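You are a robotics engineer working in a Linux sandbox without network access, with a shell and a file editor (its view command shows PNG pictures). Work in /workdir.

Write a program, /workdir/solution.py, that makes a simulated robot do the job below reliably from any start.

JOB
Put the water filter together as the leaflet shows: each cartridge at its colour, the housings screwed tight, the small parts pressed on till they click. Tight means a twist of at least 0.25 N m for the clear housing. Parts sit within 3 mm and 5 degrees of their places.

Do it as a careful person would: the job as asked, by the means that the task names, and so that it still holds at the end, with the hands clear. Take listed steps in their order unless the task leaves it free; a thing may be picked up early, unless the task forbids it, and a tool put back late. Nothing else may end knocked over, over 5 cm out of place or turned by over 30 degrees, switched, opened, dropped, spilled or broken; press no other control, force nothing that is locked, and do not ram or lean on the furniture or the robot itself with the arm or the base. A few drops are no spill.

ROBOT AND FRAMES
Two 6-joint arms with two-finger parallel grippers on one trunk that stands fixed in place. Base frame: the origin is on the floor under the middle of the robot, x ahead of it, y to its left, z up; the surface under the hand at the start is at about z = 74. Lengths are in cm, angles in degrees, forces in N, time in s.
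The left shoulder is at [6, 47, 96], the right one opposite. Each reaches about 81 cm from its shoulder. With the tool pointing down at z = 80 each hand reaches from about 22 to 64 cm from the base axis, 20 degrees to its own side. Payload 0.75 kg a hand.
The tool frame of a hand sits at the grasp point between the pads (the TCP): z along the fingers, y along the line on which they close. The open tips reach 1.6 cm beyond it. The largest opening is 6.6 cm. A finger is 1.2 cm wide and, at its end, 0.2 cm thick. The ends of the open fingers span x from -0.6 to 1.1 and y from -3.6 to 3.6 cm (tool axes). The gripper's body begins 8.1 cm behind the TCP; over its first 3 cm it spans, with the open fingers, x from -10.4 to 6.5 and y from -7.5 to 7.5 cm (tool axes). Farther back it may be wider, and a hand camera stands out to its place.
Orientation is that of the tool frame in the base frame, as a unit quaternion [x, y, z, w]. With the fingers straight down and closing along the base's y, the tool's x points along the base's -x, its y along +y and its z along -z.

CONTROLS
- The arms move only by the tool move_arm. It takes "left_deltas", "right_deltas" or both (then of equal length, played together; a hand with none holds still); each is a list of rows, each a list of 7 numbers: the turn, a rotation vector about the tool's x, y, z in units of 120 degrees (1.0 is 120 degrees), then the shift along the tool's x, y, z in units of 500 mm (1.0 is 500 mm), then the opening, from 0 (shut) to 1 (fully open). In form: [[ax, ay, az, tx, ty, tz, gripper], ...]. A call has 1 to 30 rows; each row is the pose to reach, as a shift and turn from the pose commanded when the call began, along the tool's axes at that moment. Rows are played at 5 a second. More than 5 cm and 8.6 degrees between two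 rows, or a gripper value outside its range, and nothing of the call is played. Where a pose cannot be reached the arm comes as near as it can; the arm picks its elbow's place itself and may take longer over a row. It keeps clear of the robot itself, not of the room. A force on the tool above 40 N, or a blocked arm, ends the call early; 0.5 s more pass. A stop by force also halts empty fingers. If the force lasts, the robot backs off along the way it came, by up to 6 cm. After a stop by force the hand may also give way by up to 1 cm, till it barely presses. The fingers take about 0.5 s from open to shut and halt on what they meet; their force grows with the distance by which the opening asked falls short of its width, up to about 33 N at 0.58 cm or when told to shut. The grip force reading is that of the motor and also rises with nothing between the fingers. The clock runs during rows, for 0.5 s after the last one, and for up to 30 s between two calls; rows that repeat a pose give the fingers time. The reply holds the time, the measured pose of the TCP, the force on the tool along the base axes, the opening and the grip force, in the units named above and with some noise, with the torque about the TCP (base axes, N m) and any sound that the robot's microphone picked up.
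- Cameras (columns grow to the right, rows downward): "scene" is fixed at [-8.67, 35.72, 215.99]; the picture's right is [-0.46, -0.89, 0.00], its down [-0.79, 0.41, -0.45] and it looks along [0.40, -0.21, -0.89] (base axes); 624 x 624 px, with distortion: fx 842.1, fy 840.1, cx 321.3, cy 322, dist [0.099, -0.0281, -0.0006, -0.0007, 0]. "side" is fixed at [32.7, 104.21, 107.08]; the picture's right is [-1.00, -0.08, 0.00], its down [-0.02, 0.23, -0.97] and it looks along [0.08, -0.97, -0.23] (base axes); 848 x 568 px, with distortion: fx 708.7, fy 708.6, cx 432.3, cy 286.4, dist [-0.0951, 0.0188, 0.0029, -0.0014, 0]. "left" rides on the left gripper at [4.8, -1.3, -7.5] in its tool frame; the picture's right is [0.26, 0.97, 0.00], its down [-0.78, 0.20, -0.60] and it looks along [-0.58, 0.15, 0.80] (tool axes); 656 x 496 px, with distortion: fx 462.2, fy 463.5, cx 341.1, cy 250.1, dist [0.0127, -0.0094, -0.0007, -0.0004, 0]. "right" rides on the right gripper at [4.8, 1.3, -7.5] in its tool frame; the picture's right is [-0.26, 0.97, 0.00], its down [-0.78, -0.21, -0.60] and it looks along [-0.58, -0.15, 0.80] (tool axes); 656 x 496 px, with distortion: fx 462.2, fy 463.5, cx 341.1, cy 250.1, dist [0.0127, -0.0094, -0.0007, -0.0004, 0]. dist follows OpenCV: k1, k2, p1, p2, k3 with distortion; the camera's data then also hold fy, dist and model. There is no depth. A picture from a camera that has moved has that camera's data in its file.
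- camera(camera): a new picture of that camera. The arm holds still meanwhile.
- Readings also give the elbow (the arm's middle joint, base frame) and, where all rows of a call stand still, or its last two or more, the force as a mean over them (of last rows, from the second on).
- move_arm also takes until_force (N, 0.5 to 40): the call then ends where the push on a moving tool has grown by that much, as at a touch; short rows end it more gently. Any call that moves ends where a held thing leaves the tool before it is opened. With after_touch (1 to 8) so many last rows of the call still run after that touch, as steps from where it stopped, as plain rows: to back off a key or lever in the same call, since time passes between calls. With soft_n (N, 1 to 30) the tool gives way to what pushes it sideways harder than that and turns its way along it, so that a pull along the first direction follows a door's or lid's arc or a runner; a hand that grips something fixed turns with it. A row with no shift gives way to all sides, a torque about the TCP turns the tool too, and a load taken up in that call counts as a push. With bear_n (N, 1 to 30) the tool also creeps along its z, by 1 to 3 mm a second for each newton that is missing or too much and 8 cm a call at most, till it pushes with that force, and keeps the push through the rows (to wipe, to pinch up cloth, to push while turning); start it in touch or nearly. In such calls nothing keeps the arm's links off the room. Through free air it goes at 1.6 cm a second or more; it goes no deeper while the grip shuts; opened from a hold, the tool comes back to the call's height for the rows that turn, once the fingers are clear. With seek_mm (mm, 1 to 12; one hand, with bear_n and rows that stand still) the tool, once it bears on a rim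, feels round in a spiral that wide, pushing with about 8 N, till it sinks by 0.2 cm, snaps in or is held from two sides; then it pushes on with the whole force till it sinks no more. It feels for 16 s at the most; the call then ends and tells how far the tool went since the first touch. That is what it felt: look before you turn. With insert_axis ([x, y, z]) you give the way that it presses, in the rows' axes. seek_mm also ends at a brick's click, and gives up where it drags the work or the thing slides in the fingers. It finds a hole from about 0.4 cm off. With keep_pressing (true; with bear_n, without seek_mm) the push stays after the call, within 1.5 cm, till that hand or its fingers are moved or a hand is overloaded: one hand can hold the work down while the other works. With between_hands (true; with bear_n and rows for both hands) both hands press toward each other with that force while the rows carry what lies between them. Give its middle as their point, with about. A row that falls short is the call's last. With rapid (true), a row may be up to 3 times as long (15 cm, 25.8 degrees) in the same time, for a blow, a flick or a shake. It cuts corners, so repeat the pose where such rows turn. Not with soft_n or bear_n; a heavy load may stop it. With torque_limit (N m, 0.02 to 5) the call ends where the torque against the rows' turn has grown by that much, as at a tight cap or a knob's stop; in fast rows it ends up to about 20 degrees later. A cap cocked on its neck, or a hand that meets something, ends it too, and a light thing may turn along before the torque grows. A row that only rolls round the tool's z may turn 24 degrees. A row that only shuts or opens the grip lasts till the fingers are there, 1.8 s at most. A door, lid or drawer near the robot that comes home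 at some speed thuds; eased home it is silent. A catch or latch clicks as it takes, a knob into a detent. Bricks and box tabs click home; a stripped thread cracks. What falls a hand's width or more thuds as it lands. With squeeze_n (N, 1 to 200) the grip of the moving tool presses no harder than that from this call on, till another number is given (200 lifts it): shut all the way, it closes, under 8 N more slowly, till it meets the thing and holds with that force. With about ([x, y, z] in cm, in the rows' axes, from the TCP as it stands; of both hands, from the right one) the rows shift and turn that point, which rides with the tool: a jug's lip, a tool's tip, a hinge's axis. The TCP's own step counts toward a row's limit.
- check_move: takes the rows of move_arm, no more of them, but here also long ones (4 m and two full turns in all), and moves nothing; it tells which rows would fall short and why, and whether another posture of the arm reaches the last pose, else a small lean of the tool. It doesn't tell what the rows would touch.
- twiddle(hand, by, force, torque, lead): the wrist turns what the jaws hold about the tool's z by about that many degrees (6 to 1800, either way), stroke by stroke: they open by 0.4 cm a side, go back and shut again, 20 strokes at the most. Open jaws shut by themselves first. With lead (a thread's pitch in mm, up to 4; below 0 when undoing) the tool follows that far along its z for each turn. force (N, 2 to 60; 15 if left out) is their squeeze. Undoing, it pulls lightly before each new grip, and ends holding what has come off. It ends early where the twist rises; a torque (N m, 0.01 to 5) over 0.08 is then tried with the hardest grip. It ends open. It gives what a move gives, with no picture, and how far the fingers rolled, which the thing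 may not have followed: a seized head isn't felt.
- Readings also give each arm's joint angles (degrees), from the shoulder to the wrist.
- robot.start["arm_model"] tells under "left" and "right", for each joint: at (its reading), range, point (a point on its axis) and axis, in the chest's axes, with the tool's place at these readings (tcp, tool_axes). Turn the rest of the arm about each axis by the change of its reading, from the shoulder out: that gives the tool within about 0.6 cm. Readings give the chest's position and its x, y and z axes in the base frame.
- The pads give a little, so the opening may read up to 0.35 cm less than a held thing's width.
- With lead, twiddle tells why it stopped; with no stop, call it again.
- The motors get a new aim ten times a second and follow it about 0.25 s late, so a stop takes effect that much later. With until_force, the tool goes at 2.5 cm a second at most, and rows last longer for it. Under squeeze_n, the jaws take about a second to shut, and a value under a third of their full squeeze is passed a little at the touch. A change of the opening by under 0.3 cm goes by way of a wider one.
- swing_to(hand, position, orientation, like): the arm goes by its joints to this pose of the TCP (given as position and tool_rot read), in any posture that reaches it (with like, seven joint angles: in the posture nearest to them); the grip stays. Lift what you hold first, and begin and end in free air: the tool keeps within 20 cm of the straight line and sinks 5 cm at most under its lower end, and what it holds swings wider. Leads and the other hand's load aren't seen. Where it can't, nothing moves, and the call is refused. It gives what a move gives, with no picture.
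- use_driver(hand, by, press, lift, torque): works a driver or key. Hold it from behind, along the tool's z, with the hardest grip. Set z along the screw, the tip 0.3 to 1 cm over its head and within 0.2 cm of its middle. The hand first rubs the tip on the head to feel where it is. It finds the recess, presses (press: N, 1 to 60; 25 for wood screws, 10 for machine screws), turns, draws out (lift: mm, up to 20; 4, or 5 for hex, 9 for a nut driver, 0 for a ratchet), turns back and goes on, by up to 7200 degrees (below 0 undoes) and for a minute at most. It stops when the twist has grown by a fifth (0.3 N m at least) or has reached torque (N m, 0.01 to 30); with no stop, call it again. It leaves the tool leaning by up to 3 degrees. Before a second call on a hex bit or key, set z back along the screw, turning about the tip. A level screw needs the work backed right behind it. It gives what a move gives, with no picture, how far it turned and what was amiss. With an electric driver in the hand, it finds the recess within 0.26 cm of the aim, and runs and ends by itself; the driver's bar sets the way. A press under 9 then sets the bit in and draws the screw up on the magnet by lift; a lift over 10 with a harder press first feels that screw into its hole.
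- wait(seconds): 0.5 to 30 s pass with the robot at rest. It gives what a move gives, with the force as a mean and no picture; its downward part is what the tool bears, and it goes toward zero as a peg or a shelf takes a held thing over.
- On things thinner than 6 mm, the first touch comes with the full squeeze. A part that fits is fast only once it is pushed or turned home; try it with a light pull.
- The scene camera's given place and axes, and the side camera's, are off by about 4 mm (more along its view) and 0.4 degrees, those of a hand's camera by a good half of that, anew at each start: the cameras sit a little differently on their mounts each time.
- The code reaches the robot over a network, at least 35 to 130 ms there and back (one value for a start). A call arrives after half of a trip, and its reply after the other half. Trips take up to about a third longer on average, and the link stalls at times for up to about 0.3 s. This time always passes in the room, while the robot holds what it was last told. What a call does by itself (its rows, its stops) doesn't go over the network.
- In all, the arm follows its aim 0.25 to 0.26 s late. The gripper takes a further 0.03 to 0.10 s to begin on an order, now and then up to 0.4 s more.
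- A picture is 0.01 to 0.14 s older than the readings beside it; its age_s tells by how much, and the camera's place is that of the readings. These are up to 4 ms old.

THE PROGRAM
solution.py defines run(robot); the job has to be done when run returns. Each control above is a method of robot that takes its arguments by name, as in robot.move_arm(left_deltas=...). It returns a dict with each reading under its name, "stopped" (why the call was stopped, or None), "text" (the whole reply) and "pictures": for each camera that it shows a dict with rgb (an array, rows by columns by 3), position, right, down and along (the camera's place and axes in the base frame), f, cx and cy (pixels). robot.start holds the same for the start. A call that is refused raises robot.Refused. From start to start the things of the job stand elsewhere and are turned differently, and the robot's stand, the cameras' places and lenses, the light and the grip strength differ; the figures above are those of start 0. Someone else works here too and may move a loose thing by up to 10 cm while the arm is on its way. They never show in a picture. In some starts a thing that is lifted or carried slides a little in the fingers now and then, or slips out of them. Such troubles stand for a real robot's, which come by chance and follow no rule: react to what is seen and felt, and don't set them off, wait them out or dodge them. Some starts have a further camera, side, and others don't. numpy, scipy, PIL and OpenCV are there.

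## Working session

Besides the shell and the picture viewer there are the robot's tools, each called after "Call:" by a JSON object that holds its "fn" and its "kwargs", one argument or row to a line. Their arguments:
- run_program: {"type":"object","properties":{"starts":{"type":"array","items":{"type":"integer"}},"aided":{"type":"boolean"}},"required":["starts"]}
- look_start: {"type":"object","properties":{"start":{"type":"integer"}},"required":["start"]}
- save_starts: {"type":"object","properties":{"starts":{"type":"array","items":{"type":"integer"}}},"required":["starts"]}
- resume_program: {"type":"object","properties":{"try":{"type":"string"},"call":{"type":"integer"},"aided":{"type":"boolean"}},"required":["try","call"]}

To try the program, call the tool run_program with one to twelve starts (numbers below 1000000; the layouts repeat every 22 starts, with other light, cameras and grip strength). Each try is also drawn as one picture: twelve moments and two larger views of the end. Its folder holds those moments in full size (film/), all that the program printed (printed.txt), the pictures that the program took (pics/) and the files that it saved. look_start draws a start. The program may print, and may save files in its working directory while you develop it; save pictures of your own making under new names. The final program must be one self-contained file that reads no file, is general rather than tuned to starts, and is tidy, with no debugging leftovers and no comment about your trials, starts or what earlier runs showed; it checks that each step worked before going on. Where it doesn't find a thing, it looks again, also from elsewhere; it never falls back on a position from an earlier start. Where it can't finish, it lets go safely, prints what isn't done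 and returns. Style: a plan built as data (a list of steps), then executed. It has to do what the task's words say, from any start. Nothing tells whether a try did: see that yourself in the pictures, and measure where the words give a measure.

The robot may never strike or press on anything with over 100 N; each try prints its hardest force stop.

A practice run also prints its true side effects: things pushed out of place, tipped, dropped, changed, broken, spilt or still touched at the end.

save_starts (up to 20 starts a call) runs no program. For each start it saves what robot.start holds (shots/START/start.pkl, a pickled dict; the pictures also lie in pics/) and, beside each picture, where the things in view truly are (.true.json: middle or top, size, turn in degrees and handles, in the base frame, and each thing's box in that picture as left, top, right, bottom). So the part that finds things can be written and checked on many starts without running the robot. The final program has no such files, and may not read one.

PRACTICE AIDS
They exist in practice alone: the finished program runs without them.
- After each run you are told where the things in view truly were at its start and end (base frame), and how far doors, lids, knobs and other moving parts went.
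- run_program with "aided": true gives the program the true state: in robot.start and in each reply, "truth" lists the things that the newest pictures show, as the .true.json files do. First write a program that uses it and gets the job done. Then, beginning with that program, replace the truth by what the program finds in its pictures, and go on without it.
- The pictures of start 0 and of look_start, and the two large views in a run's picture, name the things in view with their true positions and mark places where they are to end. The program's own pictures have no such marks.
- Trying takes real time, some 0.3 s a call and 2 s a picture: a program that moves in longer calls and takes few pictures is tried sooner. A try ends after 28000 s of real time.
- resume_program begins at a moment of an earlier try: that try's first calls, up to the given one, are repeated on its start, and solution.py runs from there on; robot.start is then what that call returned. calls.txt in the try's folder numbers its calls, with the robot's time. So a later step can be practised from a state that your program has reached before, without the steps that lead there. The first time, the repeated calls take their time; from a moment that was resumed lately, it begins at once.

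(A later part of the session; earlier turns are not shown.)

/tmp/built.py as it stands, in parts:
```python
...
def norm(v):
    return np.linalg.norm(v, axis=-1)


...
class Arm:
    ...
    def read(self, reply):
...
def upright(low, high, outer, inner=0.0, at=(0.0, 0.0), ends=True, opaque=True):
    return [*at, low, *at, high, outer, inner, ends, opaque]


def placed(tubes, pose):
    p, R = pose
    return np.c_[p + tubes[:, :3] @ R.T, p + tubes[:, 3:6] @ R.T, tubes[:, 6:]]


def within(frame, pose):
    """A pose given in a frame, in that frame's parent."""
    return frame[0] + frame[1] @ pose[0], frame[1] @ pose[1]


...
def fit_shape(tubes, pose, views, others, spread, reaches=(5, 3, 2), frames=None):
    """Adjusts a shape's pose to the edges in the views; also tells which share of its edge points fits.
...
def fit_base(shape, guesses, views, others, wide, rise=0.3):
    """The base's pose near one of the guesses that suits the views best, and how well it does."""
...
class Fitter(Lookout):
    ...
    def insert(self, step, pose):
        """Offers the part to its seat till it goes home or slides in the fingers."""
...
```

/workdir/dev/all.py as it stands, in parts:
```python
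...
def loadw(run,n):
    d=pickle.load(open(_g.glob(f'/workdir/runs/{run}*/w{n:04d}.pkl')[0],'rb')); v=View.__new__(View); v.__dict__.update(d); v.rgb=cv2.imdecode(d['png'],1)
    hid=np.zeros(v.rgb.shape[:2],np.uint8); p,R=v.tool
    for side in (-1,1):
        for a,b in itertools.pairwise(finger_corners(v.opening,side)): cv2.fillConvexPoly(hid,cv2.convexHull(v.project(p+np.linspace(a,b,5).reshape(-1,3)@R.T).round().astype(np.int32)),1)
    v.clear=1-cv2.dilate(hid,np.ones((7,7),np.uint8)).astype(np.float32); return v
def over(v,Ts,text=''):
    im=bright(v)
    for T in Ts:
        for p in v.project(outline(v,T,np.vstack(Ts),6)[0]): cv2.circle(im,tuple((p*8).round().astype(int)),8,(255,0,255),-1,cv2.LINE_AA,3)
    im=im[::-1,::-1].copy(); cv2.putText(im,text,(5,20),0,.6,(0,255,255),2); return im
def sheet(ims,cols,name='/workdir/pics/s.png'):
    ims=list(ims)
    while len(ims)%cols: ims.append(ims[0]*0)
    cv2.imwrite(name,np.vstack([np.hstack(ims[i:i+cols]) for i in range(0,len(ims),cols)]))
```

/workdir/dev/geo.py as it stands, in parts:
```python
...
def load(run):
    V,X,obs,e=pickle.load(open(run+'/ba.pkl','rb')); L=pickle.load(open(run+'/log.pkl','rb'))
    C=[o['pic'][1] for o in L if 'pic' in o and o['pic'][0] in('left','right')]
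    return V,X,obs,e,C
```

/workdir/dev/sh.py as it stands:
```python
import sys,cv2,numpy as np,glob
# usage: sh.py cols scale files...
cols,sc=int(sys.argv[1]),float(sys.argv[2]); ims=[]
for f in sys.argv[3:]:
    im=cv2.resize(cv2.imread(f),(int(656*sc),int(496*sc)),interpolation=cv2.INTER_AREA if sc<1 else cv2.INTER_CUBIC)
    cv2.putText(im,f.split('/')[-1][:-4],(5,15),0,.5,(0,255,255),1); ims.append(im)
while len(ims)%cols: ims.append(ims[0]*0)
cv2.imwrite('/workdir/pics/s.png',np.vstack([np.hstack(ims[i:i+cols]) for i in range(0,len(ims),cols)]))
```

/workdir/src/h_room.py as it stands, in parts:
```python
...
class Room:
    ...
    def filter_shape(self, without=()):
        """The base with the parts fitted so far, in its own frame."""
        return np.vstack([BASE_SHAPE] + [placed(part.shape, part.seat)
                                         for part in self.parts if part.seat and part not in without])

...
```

Call:
{"fn": "run_program", "kwargs": {
  "starts": [44,46,50,51,52,53,54,57,59,61]
}}

```text
start 44: the program ran to its end; ended at 2095 s after 1310 calls; force stops 0; side effects: filter spout is still touched; picture: runs/028_start44/film.png
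truly, at the start (base frame, cm): filter base middle [59.0, 4.2, 76.7], turned -86.0 degrees; red seal middle [45.4, 36.1, 75.8], turned 92.0 degrees; sediment cartridge middle [32.5, 31.9, 77.9], turned -150.0 degrees; blue end cap middle [45.7, 46.0, 75.1], turned -65.0 degrees; red seal middle [54.4, 36.5, 75.8], turned 92.0 degrees; carbon cartridge middle [45.9, 27.7, 77.9], turned 126.0 degrees; blue end cap middle [28.8, 4.6, 75.1], turned -37.0 degrees; red seal middle [63.4, 36.9, 75.8], turned 92.0 degrees; mineral cartridge middle [60.0, 27.9, 77.9], turned -38.0 degrees; blue end cap middle [27.4, -8.5, 75.1], turned 21.0 degrees; clear housing middle [44.4, 0.1, 78.8], turned 41.0 degrees; clear housing middle [45.3, -13.1, 78.8], turned 94.0 degrees; clear housing middle [62.1, -19.5, 78.8], turned 21.0 degrees; swan neck spout middle [54.5, -30.1, 81.8], turned 53.0 degrees; flow knob middle [64.3, -34.4, 75.2], turned -78.0 degrees; green inlet elbow middle [31.9, 13.6, 75.5], turned -80.0 degrees
truly, at the end (base frame, cm): filter base middle [58.2, 4.0, 76.7], turned -89.0 degrees; red seal middle [60.6, 7.5, 77.8], turned 172.0 degrees; sediment cartridge middle [60.4, 16.1, 81.5], turned 112.0 degrees; blue end cap middle [60.7, 7.6, 85.7], turned 152.0 degrees; red seal middle [60.3, 16.0, 77.8], turned -176.0 degrees; carbon cartridge middle [60.7, 7.6, 81.5], turned -2.0 degrees; blue end cap middle [60.9, -0.9, 85.7], turned -106.0 degrees; red seal middle [60.8, -1.0, 77.8], turned 124.0 degrees; mineral cartridge middle [60.9, -0.9, 81.5], turned 25.0 degrees; blue end cap middle [60.3, 16.1, 85.7], turned 82.0 degrees; clear housing middle [60.8, -0.9, 82.8], turned 76.0 degrees; clear housing middle [60.6, 7.6, 82.8], turned 138.0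 degrees; clear housing middle [60.4, 16.1, 82.8], turned 54.0 degrees; swan neck spout middle [11.5, -18.2, 102.9], turned -3.0 degrees; flow knob middle [54.5, -9.6, 78.9], turned 13.0 degrees; green inlet elbow middle [53.2, 19.5, 79.2], turned -90.0 degrees
Trying again: the chrome spout sits amiss.
Trying again: the chrome spout sits amiss.
Trying again: the chrome spout sits amiss.
Trying again: there is no place for the chrome spout.
Trying again: there is no place for the chrome spout.
Trying again: there is no place for the chrome spout.
Trying again: there is no place for the chrome spout.
Trying again: there is no place for the chrome spout.
Giving up: it failed too often. Not done: chrome spout

start 46: the program ran to its end; ended at 847 s after 502 calls; force stops 0; side effects: none; picture: runs/028_start46/film.png
truly, at the start (base frame, cm): filter base middle [60.6, 8.5, 76.7], turned 92.0 degrees; red seal middle [43.5, 42.7, 75.8], turned 95.0 degrees; sediment cartridge middle [38.2, 27.2, 77.9], turned -34.0 degrees; blue end cap middle [71.7, 38.2, 75.1], turned 18.0 degrees; red seal middle [52.5, 43.5, 75.8], turned 95.0 degrees; carbon cartridge middle [49.6, 30.6, 77.9], turned 111.0 degrees; blue end cap middle [44.8, 12.8, 75.2], turned -169.0 degrees; red seal middle [61.4, 44.3, 75.8], turned 95.0 degrees; mineral cartridge middle [60.6, 32.7, 77.9], turned 157.0 degrees; blue end cap middle [43.7, -16.2, 75.1], turned -64.0 degrees; clear housing middle [48.0, -25.5, 78.8], turned -67.0 degrees; clear housing middle [55.4, -14.3, 78.8], turned 92.0 degrees; clear housing middle [61.1, -24.8, 78.8], turned -169.0 degrees; swan neck spout middle [45.2, 2.5, 81.8], turned 134.0 degrees; flow knob middle [68.4, -18.2, 75.2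], turned 112.0 degrees; green inlet elbow middle [44.2, -7.8, 75.5], turned 180.0 degrees
truly, at the end (base frame, cm): filter base middle [60.6, 8.5, 76.7], turned 92.0 degrees; red seal middle [57.9, 13.4, 77.8], turned -4.0 degrees; sediment cartridge middle [58.6, -3.7, 81.5], turned -142.0 degrees; blue end cap middle [80.0, 38.2, 75.2], turned 137.0 degrees; red seal middle [58.5, -3.6, 77.8], turned 138.0 degrees; carbon cartridge middle [58.2, 4.8, 81.5], turned -28.0 degrees; blue end cap middle [58.2, 4.8, 85.7], turned -61.0 degrees; red seal middle [58.3, 4.9, 77.8], turned 138.0 degrees; mineral cartridge middle [57.8, 13.4, 81.5], turned 138.0 degrees; blue end cap middle [58.6, -3.7, 85.7], turned 54.0 degrees; clear housing middle [48.0, -25.5, 78.8], turned -67.0 degrees; clear housing middle [55.4, -14.3, 78.8], turned 92.0 degrees; clear housing middle [61.1, -24.8, 78.8], turned -169.0 degrees; swan neck spout middle [45.2, 2.5, 81.8], turned 134.0 degrees; flow knob middle [68.4, -18.2, 75.2], turned 112.0 degrees; green inlet elbow middle [44.2, -7.8, 75.5], turned 180.0 degrees
The drain cap goes on early: the housings will shut its post in.
Trying again: the fingers did not close well on the blue end cap.
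Trying again: the fingers did not close well on the blue end cap.
Trying again: the blue end cap is not where it was.
Trying again: no hand can bring the blue end cap there.
Trying again: no hand can bring the blue end cap there.
Trying again: the blue end cap had to be sought.
Trying again: no hand can bring the blue end cap there.
Trying again: the blue end cap had to be sought.
Trying again: no hand can bring the blue end cap there.
Trying again: the blue end cap had to be sought.
Trying again: no hand can bring the blue end cap there.
Trying again: the blue end cap had to be sought.
Giving up: it failed too often. Not done: blue end cap, clear housing, clear housing, clear housing, green elbow, black knob, chrome spout

start 50: the program ran to its end; ended at 2525 s after 1584 calls; force stops 0; side effects: none; picture: runs/028_start50/film.png
truly, at the start (base frame, cm): filter base middle [59.7, 7.2, 76.7], turned -97.0 degrees; red seal middle [50.9, 42.2, 75.8], turned 118.0 degrees; sediment cartridge middle [39.2, 40.5, 77.9], turned -126.0 degrees; blue end cap middle [33.5, 12.2, 75.1], turned 55.0 degrees; red seal middle [58.8, 46.4, 75.8], turned 118.0 degrees; carbon cartridge middle [61.7, 32.0, 77.9], turned 137.0 degrees; blue end cap middle [35.9, 1.8, 75.1], turned 15.0 degrees; red seal middle [66.8, 50.6, 75.8], turned 118.0 degrees; mineral cartridge middle [70.6, 33.2, 77.9], turned 121.0 degrees; blue end cap middle [41.0, -6.4, 75.1], turned 126.0 degrees; clear housing middle [40.2, -15.3, 78.8], turned -29.0 degrees; clear housing middle [52.1, -20.1, 78.8], turned 99.0 degrees; clear housing middle [65.6, -16.4, 78.8], turned -98.0 degrees; swan neck spout middle [33.7, -29.3, 81.8], turned -114.0 degrees; flow knob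 middle [46.7, 0.5, 75.2], turned 125.0 degrees; green inlet elbow middle [50.0, 32.7, 75.5], turned 131.0 degrees
truly, at the end (base frame, cm): filter base middle [59.3, 6.9, 76.7], turned -100.0 degrees; red seal middle [62.2, 9.9, 77.8], turned -29.0 degrees; sediment cartridge middle [63.6, 18.3, 81.5], turned -36.0 degrees; blue end cap middle [63.6, 18.3, 85.7], turned 166.0 degrees; red seal middle [60.9, 1.5, 77.8], turned 159.0 degrees; carbon cartridge middle [62.3, 10.0, 81.5], turned -174.0 degrees; blue end cap middle [60.9, 1.6, 85.7], turned 84.0 degrees; red seal middle [63.7, 18.2, 77.8], turned 128.0 degrees; mineral cartridge middle [60.9, 1.6, 81.5], turned 132.0 degrees; blue end cap middle [62.2, 10.0, 85.7], turned 65.0 degrees; clear housing middle [60.9, 1.5, 82.8], turned 3.0 degrees; clear housing middle [62.3, 9.9, 82.8], turned -86.0 degrees; clear housing middle [63.7, 18.3, 82.8], turned 46.0 degrees; swan neck spout middle [59.5, -9.2, 85.4], turned -101.0 degrees; flow knob middle [53.1, -5.8, 78.9], turned 116.0 degrees; green inlet elbow middle [57.3, 23.0, 79.2], turned -100.0 degrees
Trying again: the fingers did not close well on the blue end cap.
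Trying again: the fingers did not close well on the blue end cap.
Trying again: the fingers did not close well on the blue end cap.
Trying again: the fingers did not close well on the blue end cap.
Trying again: the fingers did not close well on the blue end cap.
Trying again: the fingers did not close well on the blue end cap.
Trying again: the fingers did not close well on the blue end cap.
Trying again: the fingers did not close well on the blue end cap.
Trying again: the fingers did not close well on the blue end cap.
Trying again: the fingers did not close well on the blue end cap.
Trying again: the chrome spout sits amiss.
Trying again: the chrome spout sits amiss.
Trying again: the chrome spout sits amiss.
Trying again: the chrome spout sits amiss.
Trying again: the chrome spout sits amiss.
Trying again: the chrome spout sits amiss.
Trying again: the chrome spout sits amiss.
Trying again: the chrome spout sits amiss.
Giving up: it failed too often. Not done: chrome spout

start 51: the program ran to its end; ended at 2266 s after 1465 calls; force stops 0; side effects: none; picture: runs/028_start51/film.png
truly, at the start (base frame, cm): filter base middle [58.1, -15.9, 76.7], turned -89.0 degrees; red seal middle [47.7, 21.8, 75.8], turned 92.0 degrees; sediment cartridge middle [31.8, 4.2, 77.9], turned 87.0 degrees; blue end cap middle [65.7, 34.1, 75.1], turned 21.0 degrees; red seal middle [56.7, 22.1, 75.8], turned 92.0 degrees; carbon cartridge middle [47.7, 11.4, 77.9], turned 102.0 degrees; blue end cap middle [45.8, 30.1, 75.1], turned -146.0 degrees; red seal middle [65.7, 22.4, 75.8], turned 92.0 degrees; mineral cartridge middle [55.9, 7.5, 77.9], turned -56.0 degrees; blue end cap middle [35.6, 10.5, 75.1], turned 143.0 degrees; clear housing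 middle [32.1, -33.6, 78.8], turned 26.0 degrees; clear housing middle [44.1, -35.2, 78.8], turned -98.0 degrees; clear housing middle [74.7, -43.0, 78.8], turned 6.0 degrees; swan neck spout middle [45.9, -49.2, 81.8], turned -110.0 degrees; flow knob middle [45.5, -20.1, 75.2], turned -151.0 degrees; green inlet elbow middle [32.0, -25.2, 75.5], turned -54.0 degrees
truly, at the end (base frame, cm): filter base middle [58.3, -15.4, 76.7], turned -91.0 degrees; red seal middle [60.9, -12.0, 77.8], turned 5.0 degrees; sediment cartridge middle [61.1, -3.5, 81.5], turned -14.0 degrees; blue end cap middle [61.0, -12.0, 85.7], turned -170.0 degrees; red seal middle [60.9, -3.5, 77.8], turned 6.0 degrees; carbon cartridge middle [60.9, -12.0, 81.5], turned 132.0 degrees; blue end cap middle [60.8, -20.5, 85.7], turned 134.0 degrees; red seal middle [60.7, -20.5, 77.8], turned -76.0 degrees; mineral cartridge middle [60.8, -20.5, 81.5], turned -10.0 degrees; blue end cap middle [61.1, -3.5, 85.7], turned 101.0 degrees; clear housing middle [60.7, -20.4, 82.8], turned -71.0 degrees; clear housing middle [60.9, -11.9, 82.8], turned 26.0 degrees; clear housing middle [61.0, -3.4, 82.8], turned 19.0 degrees; swan neck spout middle [60.9, -31.3, 85.4], turned -93.0 degrees; flow knob middle [54.1, -28.8, 78.9], turned 79.0 degrees; green inlet elbow middle [54.0, 0.3, 79.2], turned -91.0 degrees
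Trying again: the chrome spout sits amiss.
Trying again: the chrome spout sits amiss.
Trying again: the chrome spout sits amiss.
Trying again: the chrome spout sits amiss.
Trying again: the chrome spout sits amiss.
Trying again: the chrome spout sits amiss.
Trying again: the chrome spout sits amiss.
Trying again: the chrome spout sits amiss.
Giving up: it failed too often. Not done: chrome spout

start 52: the program ran to its end; ended at 2232 s after 1413 calls; force stops 0; side effects: filter spout is still touched; picture: runs/028_start52/film.png
truly, at the start (base frame, cm): filter base middle [59.7, 8.9, 76.7], turned -87.0 degrees; red seal middle [45.4, 43.5, 75.8], turned 103.0 degrees; sediment cartridge middle [45.7, 32.7, 77.9], turned 94.0 degrees; blue end cap middle [26.8, 18.9, 75.1], turned 26.0 degrees; red seal middle [54.2, 45.5, 75.8], turned 103.0 degrees; carbon cartridge middle [52.3, 32.6, 77.9], turned -121.0 degrees; blue end cap middle [29.0, 10.3, 75.1], turned 48.0 degrees; red seal middle [63.0, 47.5, 75.8], turned 103.0 degrees; mineral cartridge middle [65.5, 33.3, 77.9], turned 160.0 degrees; blue end cap middle [36.8, 25.8, 75.1], turned 152.0 degrees; clear housing middle [45.4, -12.6, 78.8], turned 107.0 degrees; clear housing middle [55.2, -18.4, 78.8], turned -16.0 degrees; clear housing middle [63.6, -15.4, 78.8], turned -173.0 degrees; swan neck spout middle [52.2, -28.4, 81.8], turned 84.0 degrees; flow knob middle [37.3, 1.0, 75.2], turned -69.0 degrees; green inlet elbow middle [40.5, -20.6, 75.5], turned 151.0 degrees
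truly, at the end (base frame, cm): filter base middle [59.6, 8.5, 76.7], turned -88.0 degrees; red seal middle [62.3, 3.6, 77.8], turned 154.0 degrees; sediment cartridge middle [61.6, 20.6, 81.5], turned -164.0 degrees; blue end cap middle [61.6, 20.6, 85.7], turned 147.0 degrees; red seal middle [61.7, 20.5, 77.8], turned 131.0 degrees; carbon cartridge middle [62.0, 12.1, 81.5], turned -29.0 degrees; blue end cap middle [62.3, 3.6, 85.7], turned 161.0 degrees; red seal middle [61.9, 12.1, 77.8], turned -160.0 degrees; mineral cartridge middle [62.3, 3.7, 81.5], turned -167.0 degrees; blue end cap middle [61.9, 12.2, 85.7], turned 44.0 degrees; clear housing middle [62.3, 3.6, 82.8], turned 119.0 degrees; clear housing middle [62.0, 12.1, 82.8], turned -133.0 degrees; clear housing middle [61.7, 20.6, 82.8], turned -1.0 degrees; swan neck spout middle [11.9, -18.5, 104.5], turned -8.0 degrees; flow knob middle [56.1, -5.1, 78.9], turned -88.0 degrees; green inlet elbow middle [54.5, 23.9, 79.2], turned -88.0 degrees
Trying again: the chrome spout sits amiss.
Trying again: the chrome spout sits amiss.
Trying again: the chrome spout sits amiss.
Trying again: the chrome spout sits amiss.
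Trying again: the chrome spout sits amiss.
Trying again: there is no place for the chrome spout.
Trying again: there is no place for the chrome spout.
Trying again: there is no place for the chrome spout.
Giving up: it failed too often. Not done: chrome spout

start 53: the program ran to its end; ended at 497 s after 297 calls; force stops 0; side effects: filter seal0 is still touched; picture: runs/028_start53/film.png
truly, at the start (base frame, cm): filter base middle [64.7, -12.1, 76.7], turned -90.0 degrees; red seal middle [52.6, 23.0, 75.8], turned 100.0 degrees; sediment cartridge middle [30.0, 0.2, 77.9], turned 80.0 degrees; blue end cap middle [52.4, -32.8, 75.1], turned -91.0 degrees; red seal middle [61.5, 24.5, 75.8], turned 100.0 degrees; carbon cartridge middle [58.5, 12.9, 77.9], turned -145.0 degrees; blue end cap middle [33.4, 10.5, 75.1], turned 32.0 degrees; red seal middle [70.4, 26.0, 75.8], turned 100.0 degrees; mineral cartridge middle [65.9, 12.4, 77.9], turned -90.0 degrees; blue end cap middle [38.9, -0.6, 75.1], turned -103.0 degrees; clear housing middle [38.2, -31.9, 78.8], turned 154.0 degrees; clear housing middle [52.2, -47.7, 78.8], turned -20.0 degrees; clear housing middle [63.3, -38.2, 78.8], turned -40.0 degrees; swan neck spout middle [40.3, -43.7, 81.8], turned 102.0 degrees; flow knob middle [51.7, -20.1, 75.2], turned 85.0 degrees; green inlet elbow middle [40.8, -9.8, 75.5], turned 92.0 degrees
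truly, at the end (base frame, cm): filter base middle [58.7, -15.6, 76.7], turned -89.0 degrees; red seal middle [8.7, 21.3, 103.1], turned 115.0 degrees; sediment cartridge middle [30.0, 0.2, 77.9], turned 80.0 degrees; blue end cap middle [50.3, -28.3, 75.2], turned -99.0 degrees; red seal middle [61.5, 24.5, 75.8], turned 100.0 degrees; carbon cartridge middle [58.5, 12.9, 77.9], turned -145.0 degrees; blue end cap middle [33.4, 10.5, 75.1], turned 32.0 degrees; red seal middle [70.4, 26.0, 75.8], turned 100.0 degrees; mineral cartridge middle [65.9, 12.4, 77.9], turned -90.0 degrees; blue end cap middle [38.9, -0.6, 75.1], turned -103.0 degrees; clear housing middle [38.2, -31.9, 78.8], turned 154.0 degrees; clear housing middle [52.2, -47.7, 78.8], turned -20.0 degrees; clear housing middle [63.3, -38.2, 78.8], turned -40.0 degrees; swan neck spout middle [40.3, -43.7, 81.8], turned 102.0 degrees; flow knob middle [29.4, -12.6, 75.2], turned -145.0 degrees; green inlet elbow middle [40.8, -9.8, 75.5], turned 92.0 degrees
Trying again: the fingers did not close well on the blue end cap.
Trying again: the fingers did not close well on the blue end cap.
Trying again: the fingers did not close well on the blue end cap.
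Trying again: the fingers did not close well on the blue end cap.
Trying again: the blue end cap is not where it was.
Trying again: the fingers did not close well on the blue end cap.
Trying again: the blue end cap is not where it was.
Trying again: a pose is out of reach.
Trying again: a pose is out of reach.
Trying again: a pose is out of reach.
Trying again: a pose is out of reach.
Trying again: a pose is out of reach.
Trying again: there is no place for the red seal.
Trying again: there is no place for the red seal.
Trying again: there is no place for the red seal.
Giving up: it failed too often. Not done: red seal, red seal, red seal, white cartridge, black cartridge, orange cartridge, blue end cap, blue end cap, blue end cap, clear housing, clear housing, clear housing, yellow drain cap, green elbow, black knob, chrome spout

start 54: the program ran to its end; ended at 2223 s after 1347 calls; force stops 0; side effects: none; picture: runs/028_start54/film.png
truly, at the start (base frame, cm): filter base middle [57.6, 9.7, 76.7], turned -94.0 degrees; red seal middle [54.5, 45.9, 75.8], turned 94.0 degrees; sediment cartridge middle [45.1, 40.5, 77.9], turned 137.0 degrees; blue end cap middle [39.0, 2.4, 75.1], turned -76.0 degrees; red seal middle [63.5, 46.4, 75.8], turned 94.0 degrees; carbon cartridge middle [50.6, 33.6, 77.9], turned 74.0 degrees; blue end cap middle [36.2, 8.7, 75.1], turned -106.0 degrees; red seal middle [72.5, 47.0, 75.8], turned 94.0 degrees; mineral cartridge middle [66.8, 34.2, 77.9], turned 46.0 degrees; blue end cap middle [39.0, 29.5, 75.1], turned 159.0 degrees; clear housing middle [37.3, -20.3, 78.8], turned 56.0 degrees; clear housing middle [47.4, -13.6, 78.8], turned 75.0 degrees; clear housing middle [64.7, -15.7, 78.8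], turned 178.0 degrees; swan neck spout middle [53.5, -23.0, 81.8], turned -170.0 degrees; flow knob middle [51.8, -29.1, 75.2], turned -66.0 degrees; green inlet elbow middle [36.3, -5.2, 75.5], turned -1.0 degrees
truly, at the end (base frame, cm): filter base middle [56.9, 9.3, 76.7], turned -97.0 degrees; red seal middle [58.7, 4.1, 77.8], turned 168.0 degrees; sediment cartridge middle [60.7, 21.0, 81.5], turned -130.0 degrees; blue end cap middle [59.7, 12.6, 85.7], turned -72.0 degrees; red seal middle [60.7, 20.9, 77.8], turned 140.0 degrees; carbon cartridge middle [59.7, 12.6, 81.5], turned -62.0 degrees; blue end cap middle [58.8, 4.2, 85.7], turned 11.0 degrees; red seal middle [59.7, 12.5, 77.8], turned 70.0 degrees; mineral cartridge middle [58.8, 4.1, 81.5], turned 20.0 degrees; blue end cap middle [60.6, 21.0, 85.7], turned -102.0 degrees; clear housing middle [59.8, 12.5, 82.8], turned 31.0 degrees; clear housing middle [58.8, 4.1, 82.8], turned 99.0 degrees; clear housing middle [60.7, 21.0, 82.8], turned 28.0 degrees; swan neck spout middle [58.0, -6.7, 85.4], turned -97.0 degrees; flow knob middle [51.4, -3.6, 78.9], turned 1.0 degrees; green inlet elbow middle [54.1, 25.3, 79.2], turned -96.0 degrees
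Trying again: the fingers did not close well on the blue end cap.
Trying again: the fingers did not close well on the blue end cap.
Trying again: the green elbow sits amiss.
Trying again: the green elbow sits amiss.
Trying again: the chrome spout sits amiss.
Trying again: the chrome spout sits amiss.
Trying again: the chrome spout sits amiss.
Trying again: the chrome spout sits amiss.
Trying again: the chrome spout sits amiss.
Trying again: the chrome spout sits amiss.
Trying again: the chrome spout sits amiss.
Trying again: the chrome spout sits amiss.
Giving up: it failed too often. Not done: chrome spout

start 57: the program ran to its end; ended at 2272 s after 1433 calls; force stops 0; side effects: filter spout is still touched; picture: runs/028_start57/film.png
truly, at the start (base frame, cm): filter base middle [57.6, 1.2, 76.7], turned -94.0 degrees; red seal middle [50.8, 35.0, 75.8], turned 94.0 degrees; sediment cartridge middle [36.0, 21.6, 77.9], turned 9.0 degrees; blue end cap middle [41.1, 28.7, 75.1], turned -47.0 degrees; red seal middle [59.7, 35.7, 75.8], turned 94.0 degrees; carbon cartridge middle [44.4, 22.1, 77.9], turned 92.0 degrees; blue end cap middle [35.8, -9.2, 75.1], turned 166.0 degrees; red seal middle [68.7, 36.3, 75.8], turned 94.0 degrees; mineral cartridge middle [64.8, 23.3, 77.9], turned 74.0 degrees; blue end cap middle [34.3, 9.6, 75.1], turned 130.0 degrees; clear housing middle [45.3, -22.0, 78.8], turned 69.0 degrees; clear housing middle [53.9, -23.2, 78.8], turned 93.0 degrees; clear housing middle [62.2, -25.2, 78.8], turned 105.0 degrees; swan neck spout middle [52.9, -33.7, 81.8], turned 6.0 degrees; flow knob middle [67.8, -35.0, 75.2], turned 112.0 degrees; green inlet elbow middle [37.0, -28.0, 75.5], turned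 -175.0 degrees
truly, at the end (base frame, cm): filter base middle [57.4, 1.3, 76.7], turned -96.0 degrees; red seal middle [60.3, 4.6, 77.8], turned 158.0 degrees; sediment cartridge middle [61.1, 12.9, 81.5], turned 120.0 degrees; blue end cap middle [61.1, 12.9, 85.7], turned -106.0 degrees; red seal middle [59.4, -3.9, 77.8], turned -133.0 degrees; carbon cartridge middle [60.3, 4.5, 81.5], turned -154.0 degrees; blue end cap middle [59.5, -3.9, 85.7], turned -91.0 degrees; red seal middle [61.2, 12.9, 77.8], turned 118.0 degrees; mineral cartridge middle [59.4, -3.9, 81.5], turned 87.0 degrees; blue end cap middle [60.3, 4.5, 85.7], turned -92.0 degrees; clear housing middle [60.3, 4.6, 82.8], turned 158.0 degrees; clear housing middle [59.4, -3.9, 82.8], turned -177.0 degrees; clear housing middle [61.2, 13.0, 82.8], turned -169.0 degrees; swan neck spout middle [11.1, -18.7, 101.3], turned -2.0 degrees; flow knob middle [52.1, -11.7, 78.9], turned 155.0 degrees; green inlet elbow middle [54.5, 17.3, 79.2], turned -97.0 degrees
Trying again: the fingers did not close well on the blue end cap.
Trying again: the blue end cap is not where it was.
Trying again: the blue end cap had to be sought.
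Trying again: the chrome spout sits amiss.
Trying again: the chrome spout sits amiss.
Trying again: the chrome spout sits amiss.
Trying again: there is no place for the chrome spout.
Trying again: there is no place for the chrome spout.
Trying again: there is no place for the chrome spout.
Trying again: there is no place for the chrome spout.
Trying again: there is no place for the chrome spout.
Giving up: it failed too often. Not done: chrome spout

start 59: the program ran to its end; ended at 1945 s after 1208 calls; force stops 0; side effects: filter spout is still touched; picture: runs/028_start59/film.png
truly, at the start (base frame, cm): filter base middle [56.6, -0.8, 76.7], turned -92.0 degrees; red seal middle [54.3, 37.2, 75.8], turned 93.0 degrees; sediment cartridge middle [39.8, 26.7, 77.9], turned 116.0 degrees; blue end cap middle [46.7, 29.6, 75.1], turned -38.0 degrees; red seal middle [63.3, 37.7, 75.8], turned 93.0 degrees; carbon cartridge middle [64.7, 25.2, 77.9], turned 72.0 degrees; blue end cap middle [41.5, -4.8, 75.1], turned -35.0 degrees; red seal middle [72.3, 38.2, 75.8], turned 93.0 degrees; mineral cartridge middle [67.7, 13.2, 77.9], turned -93.0 degrees; blue end cap middle [41.5, 2.3, 75.1], turned 166.0 degrees; clear housing middle [36.9, -19.1, 78.8], turned 124.0 degrees; clear housing middle [59.3, -27.5, 78.8], turned -38.0 degrees; clear housing middle [69.5, -27.1, 78.8], turned 12.0 degrees; swan neck spout middle [37.9, -30.3, 81.8], turned -158.0 degrees; flow knob middle [45.6, -20.4, 75.2], turned -23.0 degrees; green inlet elbow middle [32.3, 7.4, 75.5], turned 96.0 degrees
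truly, at the end (base frame, cm): filter base middle [56.5, -1.0, 76.7], turned -92.0 degrees; red seal middle [59.5, 10.9, 77.8], turned -47.0 degrees; sediment cartridge middle [59.6, 10.9, 81.5], turned 5.0 degrees; blue end cap middle [59.6, 10.9, 85.7], turned 177.0 degrees; red seal middle [59.2, 2.4, 77.8], turned 123.0 degrees; carbon cartridge middle [59.2, 2.4, 81.5], turned 1.0 degrees; blue end cap middle [59.0, -6.1, 85.7], turned -58.0 degrees; red seal middle [58.8, -6.1, 77.8], turned -108.0 degrees; mineral cartridge middle [58.9, -6.1, 81.5], turned -66.0 degrees; blue end cap middle [59.3, 2.4, 85.7], turned 81.0 degrees; clear housing middle [59.2, 2.4, 82.8], turned 151.0 degrees; clear housing middle [58.8, -6.1, 82.8], turned 54.0 degrees; clear housing middle [59.5, 10.9, 82.8], turned -37.0 degrees; swan neck spout middle [11.2, -18.4, 101.9], turned -1.0 degrees; flow knob middle [52.0, -14.3, 78.9], turned 36.0 degrees; green inlet elbow middle [52.6, 14.8, 79.2], turned -92.0 degrees
Trying again: something has been moved.
Trying again: the chrome spout sits amiss.
Trying again: the chrome spout sits amiss.
Trying again: there is no place for the chrome spout.
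Trying again: there is no place for the chrome spout.
Trying again: there is no place for the chrome spout.
Trying again: there is no place for the chrome spout.
Trying again: there is no place for the chrome spout.
Trying again: there is no place for the chrome spout.
Giving up: it failed too often. Not done: chrome spout

start 61: the program ran to its end; ended at 1864 s after 1160 calls; force stops 0; side effects: filter spout is still touched; picture: runs/028_start61/film.png
truly, at the start (base frame, cm): filter base middle [58.5, 8.7, 76.7], turned -94.0 degrees; red seal middle [40.2, 45.9, 75.8], turned 90.0 degrees; sediment cartridge middle [28.5, 22.1, 77.9], turned -48.0 degrees; blue end cap middle [36.5, 5.5, 75.1], turned -154.0 degrees; red seal middle [49.2, 46.0, 75.8], turned 90.0 degrees; carbon cartridge middle [47.0, 32.3, 77.9], turned -34.0 degrees; blue end cap middle [45.0, 4.4, 75.1], turned 9.0 degrees; red seal middle [58.2, 46.0, 75.8], turned 90.0 degrees; mineral cartridge middle [60.2, 32.8, 77.9], turned -52.0 degrees; blue end cap middle [26.7, 29.0, 75.1], turned 6.0 degrees; clear housing middle [29.4, -7.7, 78.8], turned -161.0 degrees; clear housing middle [41.9, -9.9, 78.8], turned -119.0 degrees; clear housing middle [66.7, -18.0, 78.8], turned -110.0 degrees; swan neck spout middle [41.2, -30.0, 81.8], turned 123.0 degrees; flow knob middle [49.6, -25.2, 75.2], turned -161.0 degrees; green inlet elbow middle [36.5, 18.5, 75.5], turned 80.0 degrees
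truly, at the end (base frame, cm): filter base middle [58.3, 8.4, 76.7], turned -94.0 degrees; red seal middle [61.6, 20.1, 77.8], turned -35.0 degrees; sediment cartridge middle [61.6, 20.2, 81.5], turned -132.0 degrees; blue end cap middle [60.4, 3.3, 85.7], turned -38.0 degrees; red seal middle [61.0, 11.7, 77.8], turned -43.0 degrees; carbon cartridge middle [61.0, 11.8, 81.5], turned -159.0 degrees; blue end cap middle [61.0, 11.8, 85.7], turned -36.0 degrees; red seal middle [60.3, 3.3, 77.8], turned 146.0 degrees; mineral cartridge middle [60.4, 3.3, 81.5], turned -145.0 degrees; blue end cap middle [61.6, 20.1, 85.7], turned 99.0 degrees; clear housing middle [61.0, 11.7, 82.8], turned -139.0 degrees; clear housing middle [60.4, 3.2, 82.8], turned -68.0 degrees; clear housing middle [61.7, 20.2, 82.8], turned -42.0 degrees; swan neck spout middle [11.4, -18.8, 102.9], turned -7.0 degrees; flow knob middle [53.3, -4.8, 78.9], turned -25.0 degrees; green inlet elbow middle [54.9, 24.3, 79.2], turned -94.0 degrees
Trying again: the chrome spout sits amiss.
Trying again: there is no place for the chrome spout.
Trying again: there is no place for the chrome spout.
Trying again: there is no place for the chrome spout.
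Trying again: there is no place for the chrome spout.
Trying again: there is no place for the chrome spout.
Trying again: there is no place for the chrome spout.
Trying again: there is no place for the chrome spout.
Giving up: it failed too often. Not done: chrome spout
```

```bash
cd /workdir; for s in 44 50 51 52 54 57 59 61; do echo "-- $s $(tail -1 runs/028_start$s/log.txt)"; grep -E "seated (chrome|black knob|green|yellow)|pop" runs/028_start$s/log.txt | cut -c1-110 | head -7; done
```

```text
-- 44 == end t=2095.2 real=3075
 834 seated yellow drain cap [-0.01 -0.03 0.03] [0.00 0.00 0.00] 0.67 0.84
 871 seated green elbow [-0.03 -0.02 0.00] [-0.00 -0.00 -1.24] 0.66 0.68
 907 seated black knob [0.02 0.00 -0.01] [-0.00 0.00 -0.00] 0.58 0.65
 960 seated chrome spout [0.01 -0.04 0.55] [-0.00 0.00 1.79] 0.55 0.38
   [979 t=1694.9] heard: pop
1016 seated chrome spout [0.01 -0.01 0.39] [-0.00 0.00 0.37] 0.53 0.40
   [1034 t=1766.5] heard: pop
-- 50 == end t=2524.5 real=3663
 999 seated yellow drain cap [0.01 0.01 -0.00] [0.00 0.00 -0.00] 0.61 0.84
1036 seated green elbow [0.00 -0.01 0.05] [-0.00 -0.00 -0.23] 0.67 0.65
1071 seated black knob [0.03 -0.01 0.02] [-0.00 0.00 -0.00] 0.64 0.59
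1125 seated chrome spout [0.05 -0.02 0.62] [0.00 -0.00 -1.16] 0.57 0.39
   [1149 t=1953.1] heard: pop
1204 seated chrome spout [-0.02 0.06 0.30] [0.00 -0.00 -1.26] 0.55 0.39
   [1223 t=2052.3] heard: pop
-- 51 == end t=2265.7 real=3483
 950 seated yellow drain cap [0.00 -0.03 -0.05] [-0.00 -0.00 -0.00] 0.58 0.77
 978 seated green elbow [-0.04 0.05 -0.02] [-0.00 -0.00 0.21] 0.71 0.67
1026 seated black knob [0.01 -0.06 0.09] [-0.00 0.00 -0.00] 0.54 0.68
1057 seated chrome spout [-0.01 -0.07 0.64] [0.00 -0.00 0.59] 0.56 0.44
   [1075 t=1751.0] heard: pop
1094 seated chrome spout [-0.01 -0.03 0.59] [0.00 -0.00 2.60] 0.57 0.36
   [1113 t=1808.4] heard: pop
-- 52 == end t=2232.3 real=3327
 899 seated yellow drain cap [0.02 -0.01 0.04] [0.00 0.00 -0.00] 0.65 0.86
 956 seated green elbow [-0.02 0.02 0.09] [-0.00 0.00 -0.78] 0.69 0.67
 992 seated black knob [0.01 -0.03 0.03] [0.00 0.00 -0.00] 0.60 0.67
1056 seated chrome spout [0.01 -0.04 0.61] [0.00 0.00 -0.41] 0.65 0.37
   [1073 t=1795.2] heard: pop
1101 seated chrome spout [0.01 -0.02 0.63] [-0.00 -0.00 0.62] 0.65 0.39
   [1120 t=1859.7] heard: pop
-- 54 == end t=2223.0 real=3086
 832 seated yellow drain cap [0.04 0.02 0.05] [-0.00 0.00 -0.00] 0.69 0.81
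 866 seated green elbow [-0.06 0.02 0.13] [-0.00 0.00 -0.65] 0.67 0.65
   [883 t=1547.3] heard: pop
 899 seated green elbow [-0.05 0.00 0.16] [-0.00 0.00 -0.11] 0.66 0.65
   [916 t=1603.0] heard: pop
 931 seated green elbow [-0.06 0.03 0.10] [-0.00 -0.00 0.22] 0.72 0.67
 984 seated black knob [0.02 0.04 0.05] [-0.00 -0.00 -0.00] 0.67 0.59
-- 57 == end t=2272.2 real=3364
 953 seated yellow drain cap [-0.01 -0.03 0.03] [0.00 -0.00 0.00] 0.68 0.77
1017 seated green elbow [-0.05 -0.03 0.00] [-0.00 -0.00 -0.21] 0.70 0.67
1049 seated black knob [-0.02 0.01 -0.01] [-0.00 0.00 -0.00] 0.66 0.67
1085 seated chrome spout [-0.01 -0.06 0.56] [-0.00 0.00 1.01] 0.59 0.41
   [1104 t=1869.8] heard: pop
1178 seated chrome spout [-0.03 -0.06 0.55] [-0.00 0.00 1.89] 0.57 0.37
   [1202 t=1998.9] heard: pop
-- 59 == end t=1945.1 real=2901
 867 seated yellow drain cap [0.01 0.02 -0.02] [-0.00 -0.00 0.00] 0.66 0.80
 908 seated green elbow [0.04 0.00 -0.09] [-0.00 -0.00 0.78] 0.62 0.68
 941 seated black knob [0.01 -0.03 -0.03] [0.00 0.00 -0.00] 0.55 0.69
 973 seated chrome spout [-0.01 0.02 0.26] [0.00 0.00 -0.27] 0.50 0.40
   [992 t=1708.9] heard: pop
1020 seated chrome spout [-0.01 -0.02 0.41] [0.00 0.00 -0.72] 0.55 0.39
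   [1038 t=1771.4] heard: pop
-- 61 == end t=1864.0 real=2709
 825 seated yellow drain cap [0.05 -0.00 -0.00] [0.00 0.00 -0.00] 0.68 0.85
 863 seated green elbow [-0.05 0.05 0.03] [-0.00 -0.00 -0.39] 0.74 0.67
 896 seated black knob [-0.01 0.01 0.02] [0.00 -0.00 -0.00] 0.62 0.67
 927 seated chrome spout [0.01 -0.04 0.61] [0.00 -0.00 -0.43] 0.55 0.39
   [946 t=1607.7] heard: pop
```

```bash
cd /workdir; ls runs/028_start44/v09[56]*seated* runs/028_start59/v09[67]*seated*; python dev/sh.py 2 1 runs/028_start44/v09[56]*seated* runs/028_start59/v09[67]*seated*
```

```text
runs/028_start44/v0958_seated.jpg
runs/028_start44/v0960_seated.jpg
runs/028_start59/v0971_seated.jpg
runs/028_start59/v0973_seated.jpg
```

View /workdir/pics/s.png

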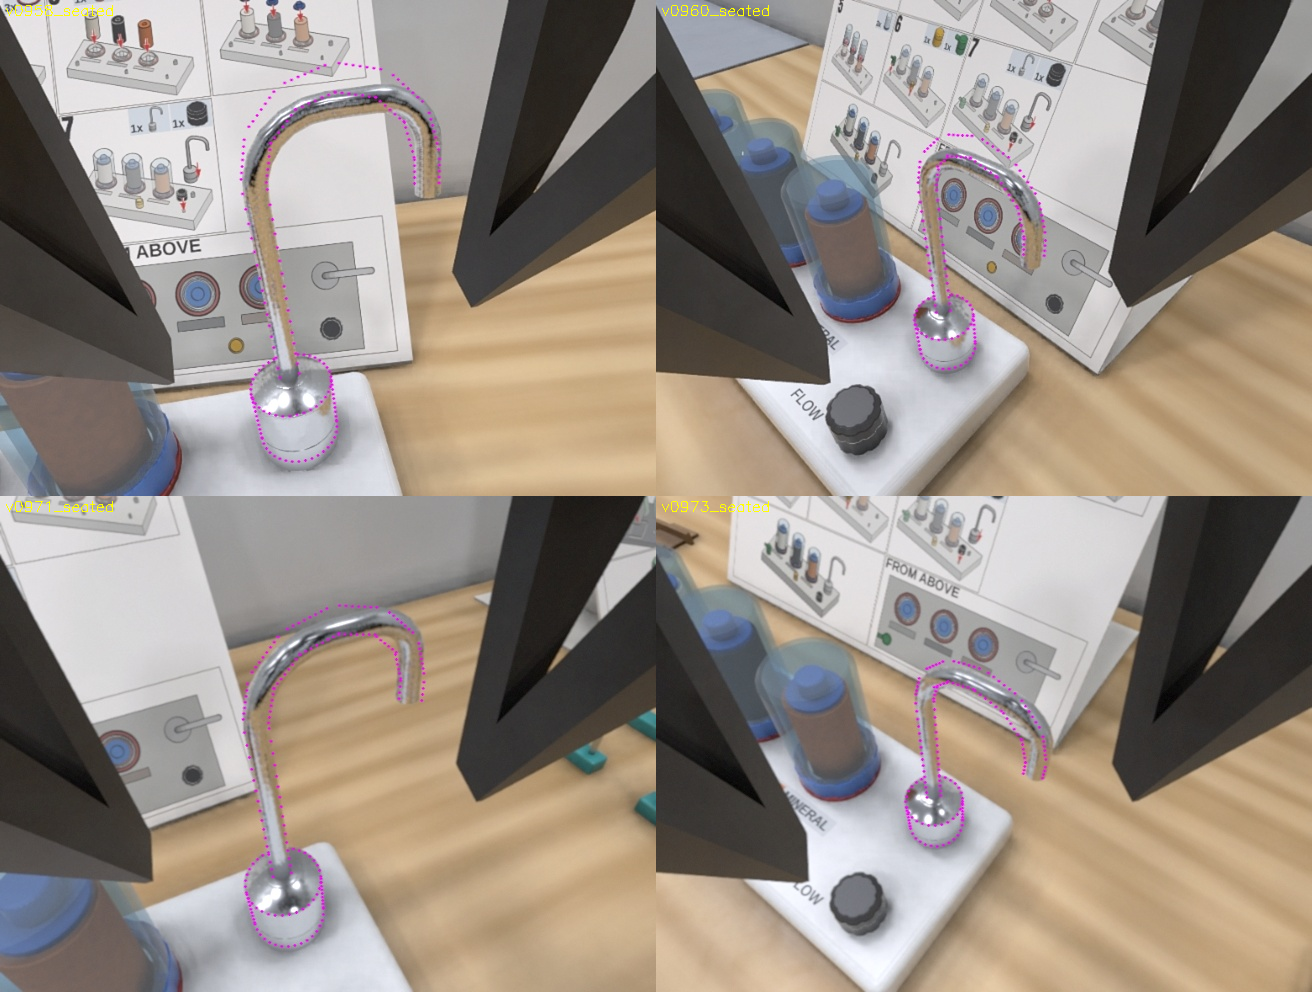

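```bash
cd /workdir; export OMP_NUM_THREADS=1 OPENBLAS_NUM_THREADS=1; cat > dev/ck.py <<'E'
import sys,glob,re; sys.path.insert(0,'/workdir/dev')
import all as A
from all import *
def ck(run,n=None):
    d=glob.glob(f'/workdir/runs/{run}')[0]; ns=sorted(int(f.split('_')[-1][:-4]) for f in glob.glob(d+'/ck_*.pkl')); k=max(x for x in ns if n is None or x<=n)
    class U(pickle.Unpickler):
        def persistent_load(s,i): return None
    return U(open(f'{d}/ck_{k}.pkl','rb')).load()[0]
def log(run): return open(f'/workdir/runs/{run}/log.txt').read().split('\n')
def ws(run): return sorted(int(f[-8:-4]) for f in glob.glob(f'/workdir/runs/{run}/w*.pkl'))
E
cat > /tmp/sp.py <<'E'
from ck import *
D=[]
for s in (44,50,51,52,54,57,59,61):
    run=f'028_start{s}'; W=ws(run)
    for l in [l for l in log(run) if 'seated chrome' in l][:1]:
        n=int(l.split()[0]); f=ck(run,n); V=[loadw(run,k) for k in W if k<=n][-2:]
        b=fit_base(f.room.filter_shape(),[f.room.base],V,NOTHING,.5,.1)[0]
        D.append((V,within(b,(np.r_[POSTS['spout'],0],np.eye(3)))))
def shape(x):
    h,r,top,rb,tip,rt,w=x; zc=top-rb
    N=[(0,0,h+.3)]+[(rb-rb*np.cos(a),0,zc+rb*np.sin(a)) for a in np.linspace(0,np.pi/2,4)]+[(w-rb+rb*np.sin(a),0,zc+rb*np.cos(a)) for a in np.linspace(0,np.pi/2,4)]+[(w,0,tip)]
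    return np.array([upright(0,h,r)]+[[*a,*b,rt,0,0,1] for a,b in itertools.pairwise(N) if norm(np.subtract(a,b))>.01],float)
x=np.array([3.3,1.75,15.1,2.6,11,.42,6.])
def score(x): return np.mean([fit_shape(shape(x),p,V,NOTHING,[.05,.05,.002,.01,.01,3],(4,2))[1] for V,p in D])
b=score(x); print(b)
for st in (2,1,.5):
    for i,d in enumerate((.1,.02,.1,.15,.3,.015,.06)):
        for sg in (1,-1):
            while True:
                y=x.copy(); y[i]+=sg*d*st; c=score(y)
                if c<=b or y[3]*2>y[6]: break
                x,b=y,c
    print(x,b,flush=True)
ims=[]
for V,p in D[:1]+D[6:7]:
    q=fit_shape(shape(x),p,V,NOTHING,[.05,.05,.002,.01,.01,3],(4,2))[0]; ims+=[over(v,[placed(shape(x),q)]) for v in V]
sheet(ims,2)
E
PYTHONPATH=dev python /tmp/sp.py
```

```text
Traceback (most recent call last):
  File "/tmp/sp.py", line 1, in <module>
    from ck import *
  File "/workdir/dev/ck.py", line 2, in <module>
    import all as A
  File "/workdir/dev/all.py", line 6, in <module>
    for _f in sorted(_g.glob(_SRC+'/*.py')): exec(compile(open(_f).read(),_f,'exec'))
                                             ~~~~^^^^^^^^^^^^^^^^^^^^^^^^^^^^^^^^^^^^
  File "/workdir/src/a_kin.py", line 7, in <module>
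    import cv2
ModuleNotFoundError: No module named 'cv2'
```

View /workdir/pics/s.png

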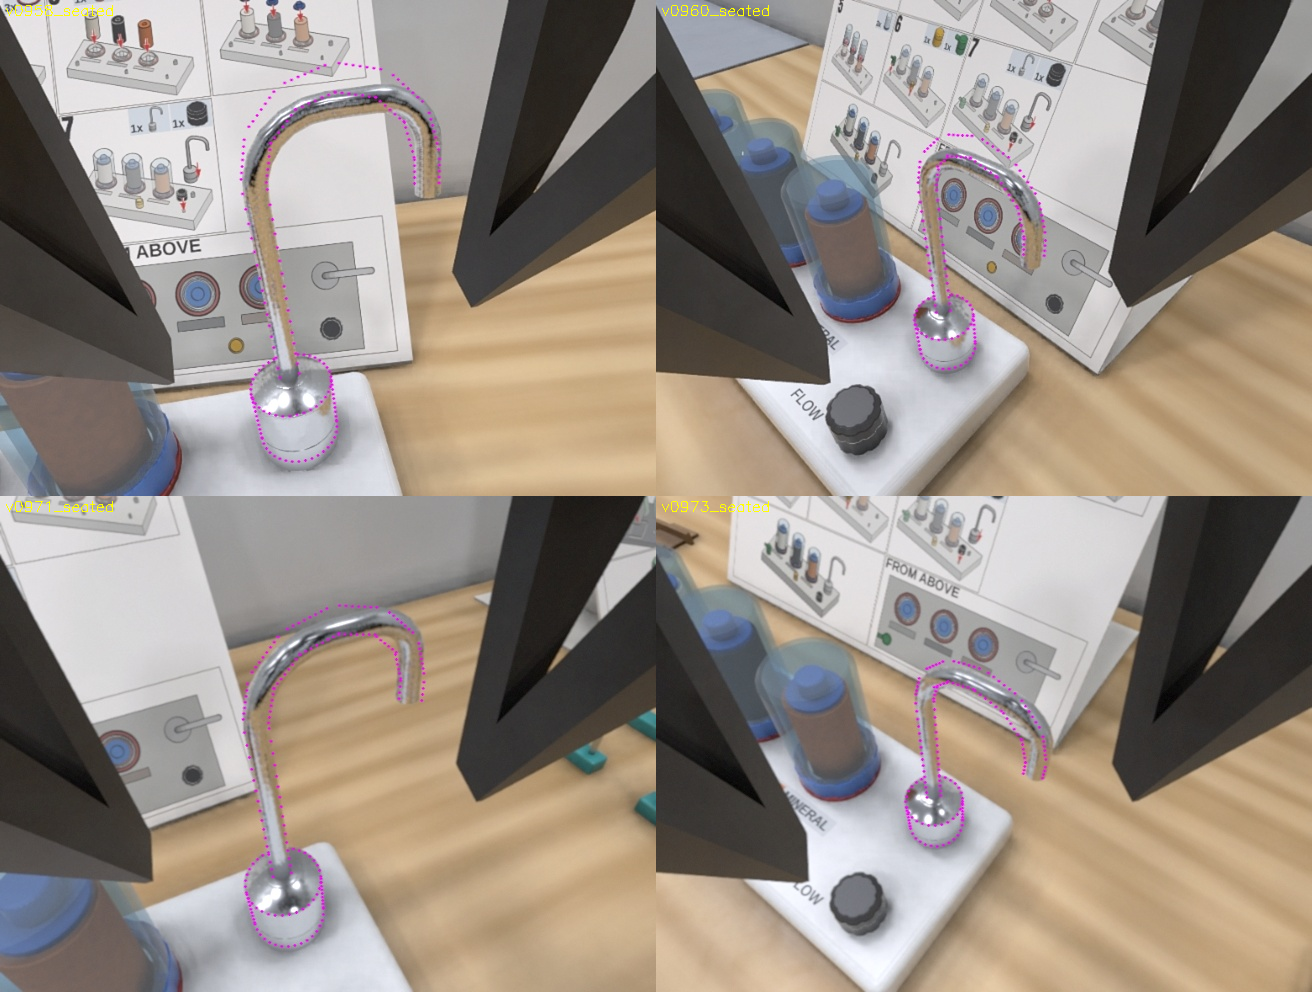

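```bash
cd /workdir; cat > dev/py <<'E'
#!/bin/bash
OMP_NUM_THREADS=1 OPENBLAS_NUM_THREADS=1 PYTHONPATH=/workdir/dev:$PYTHONPATH exec python "$@"
E
chmod +x dev/py; dev/py /tmp/sp.py
```

```text
0.5576420649886131
[ 3.5   1.75 14.9   2.6  11.6   0.42  6.12] 0.5782486572861671
[ 3.4   1.77 14.9   2.45 13.1   0.42  6.12] 0.6160351932048798
[ 3.4   1.77 14.9   2.45 13.1   0.42  6.12] 0.6160351932048798
```

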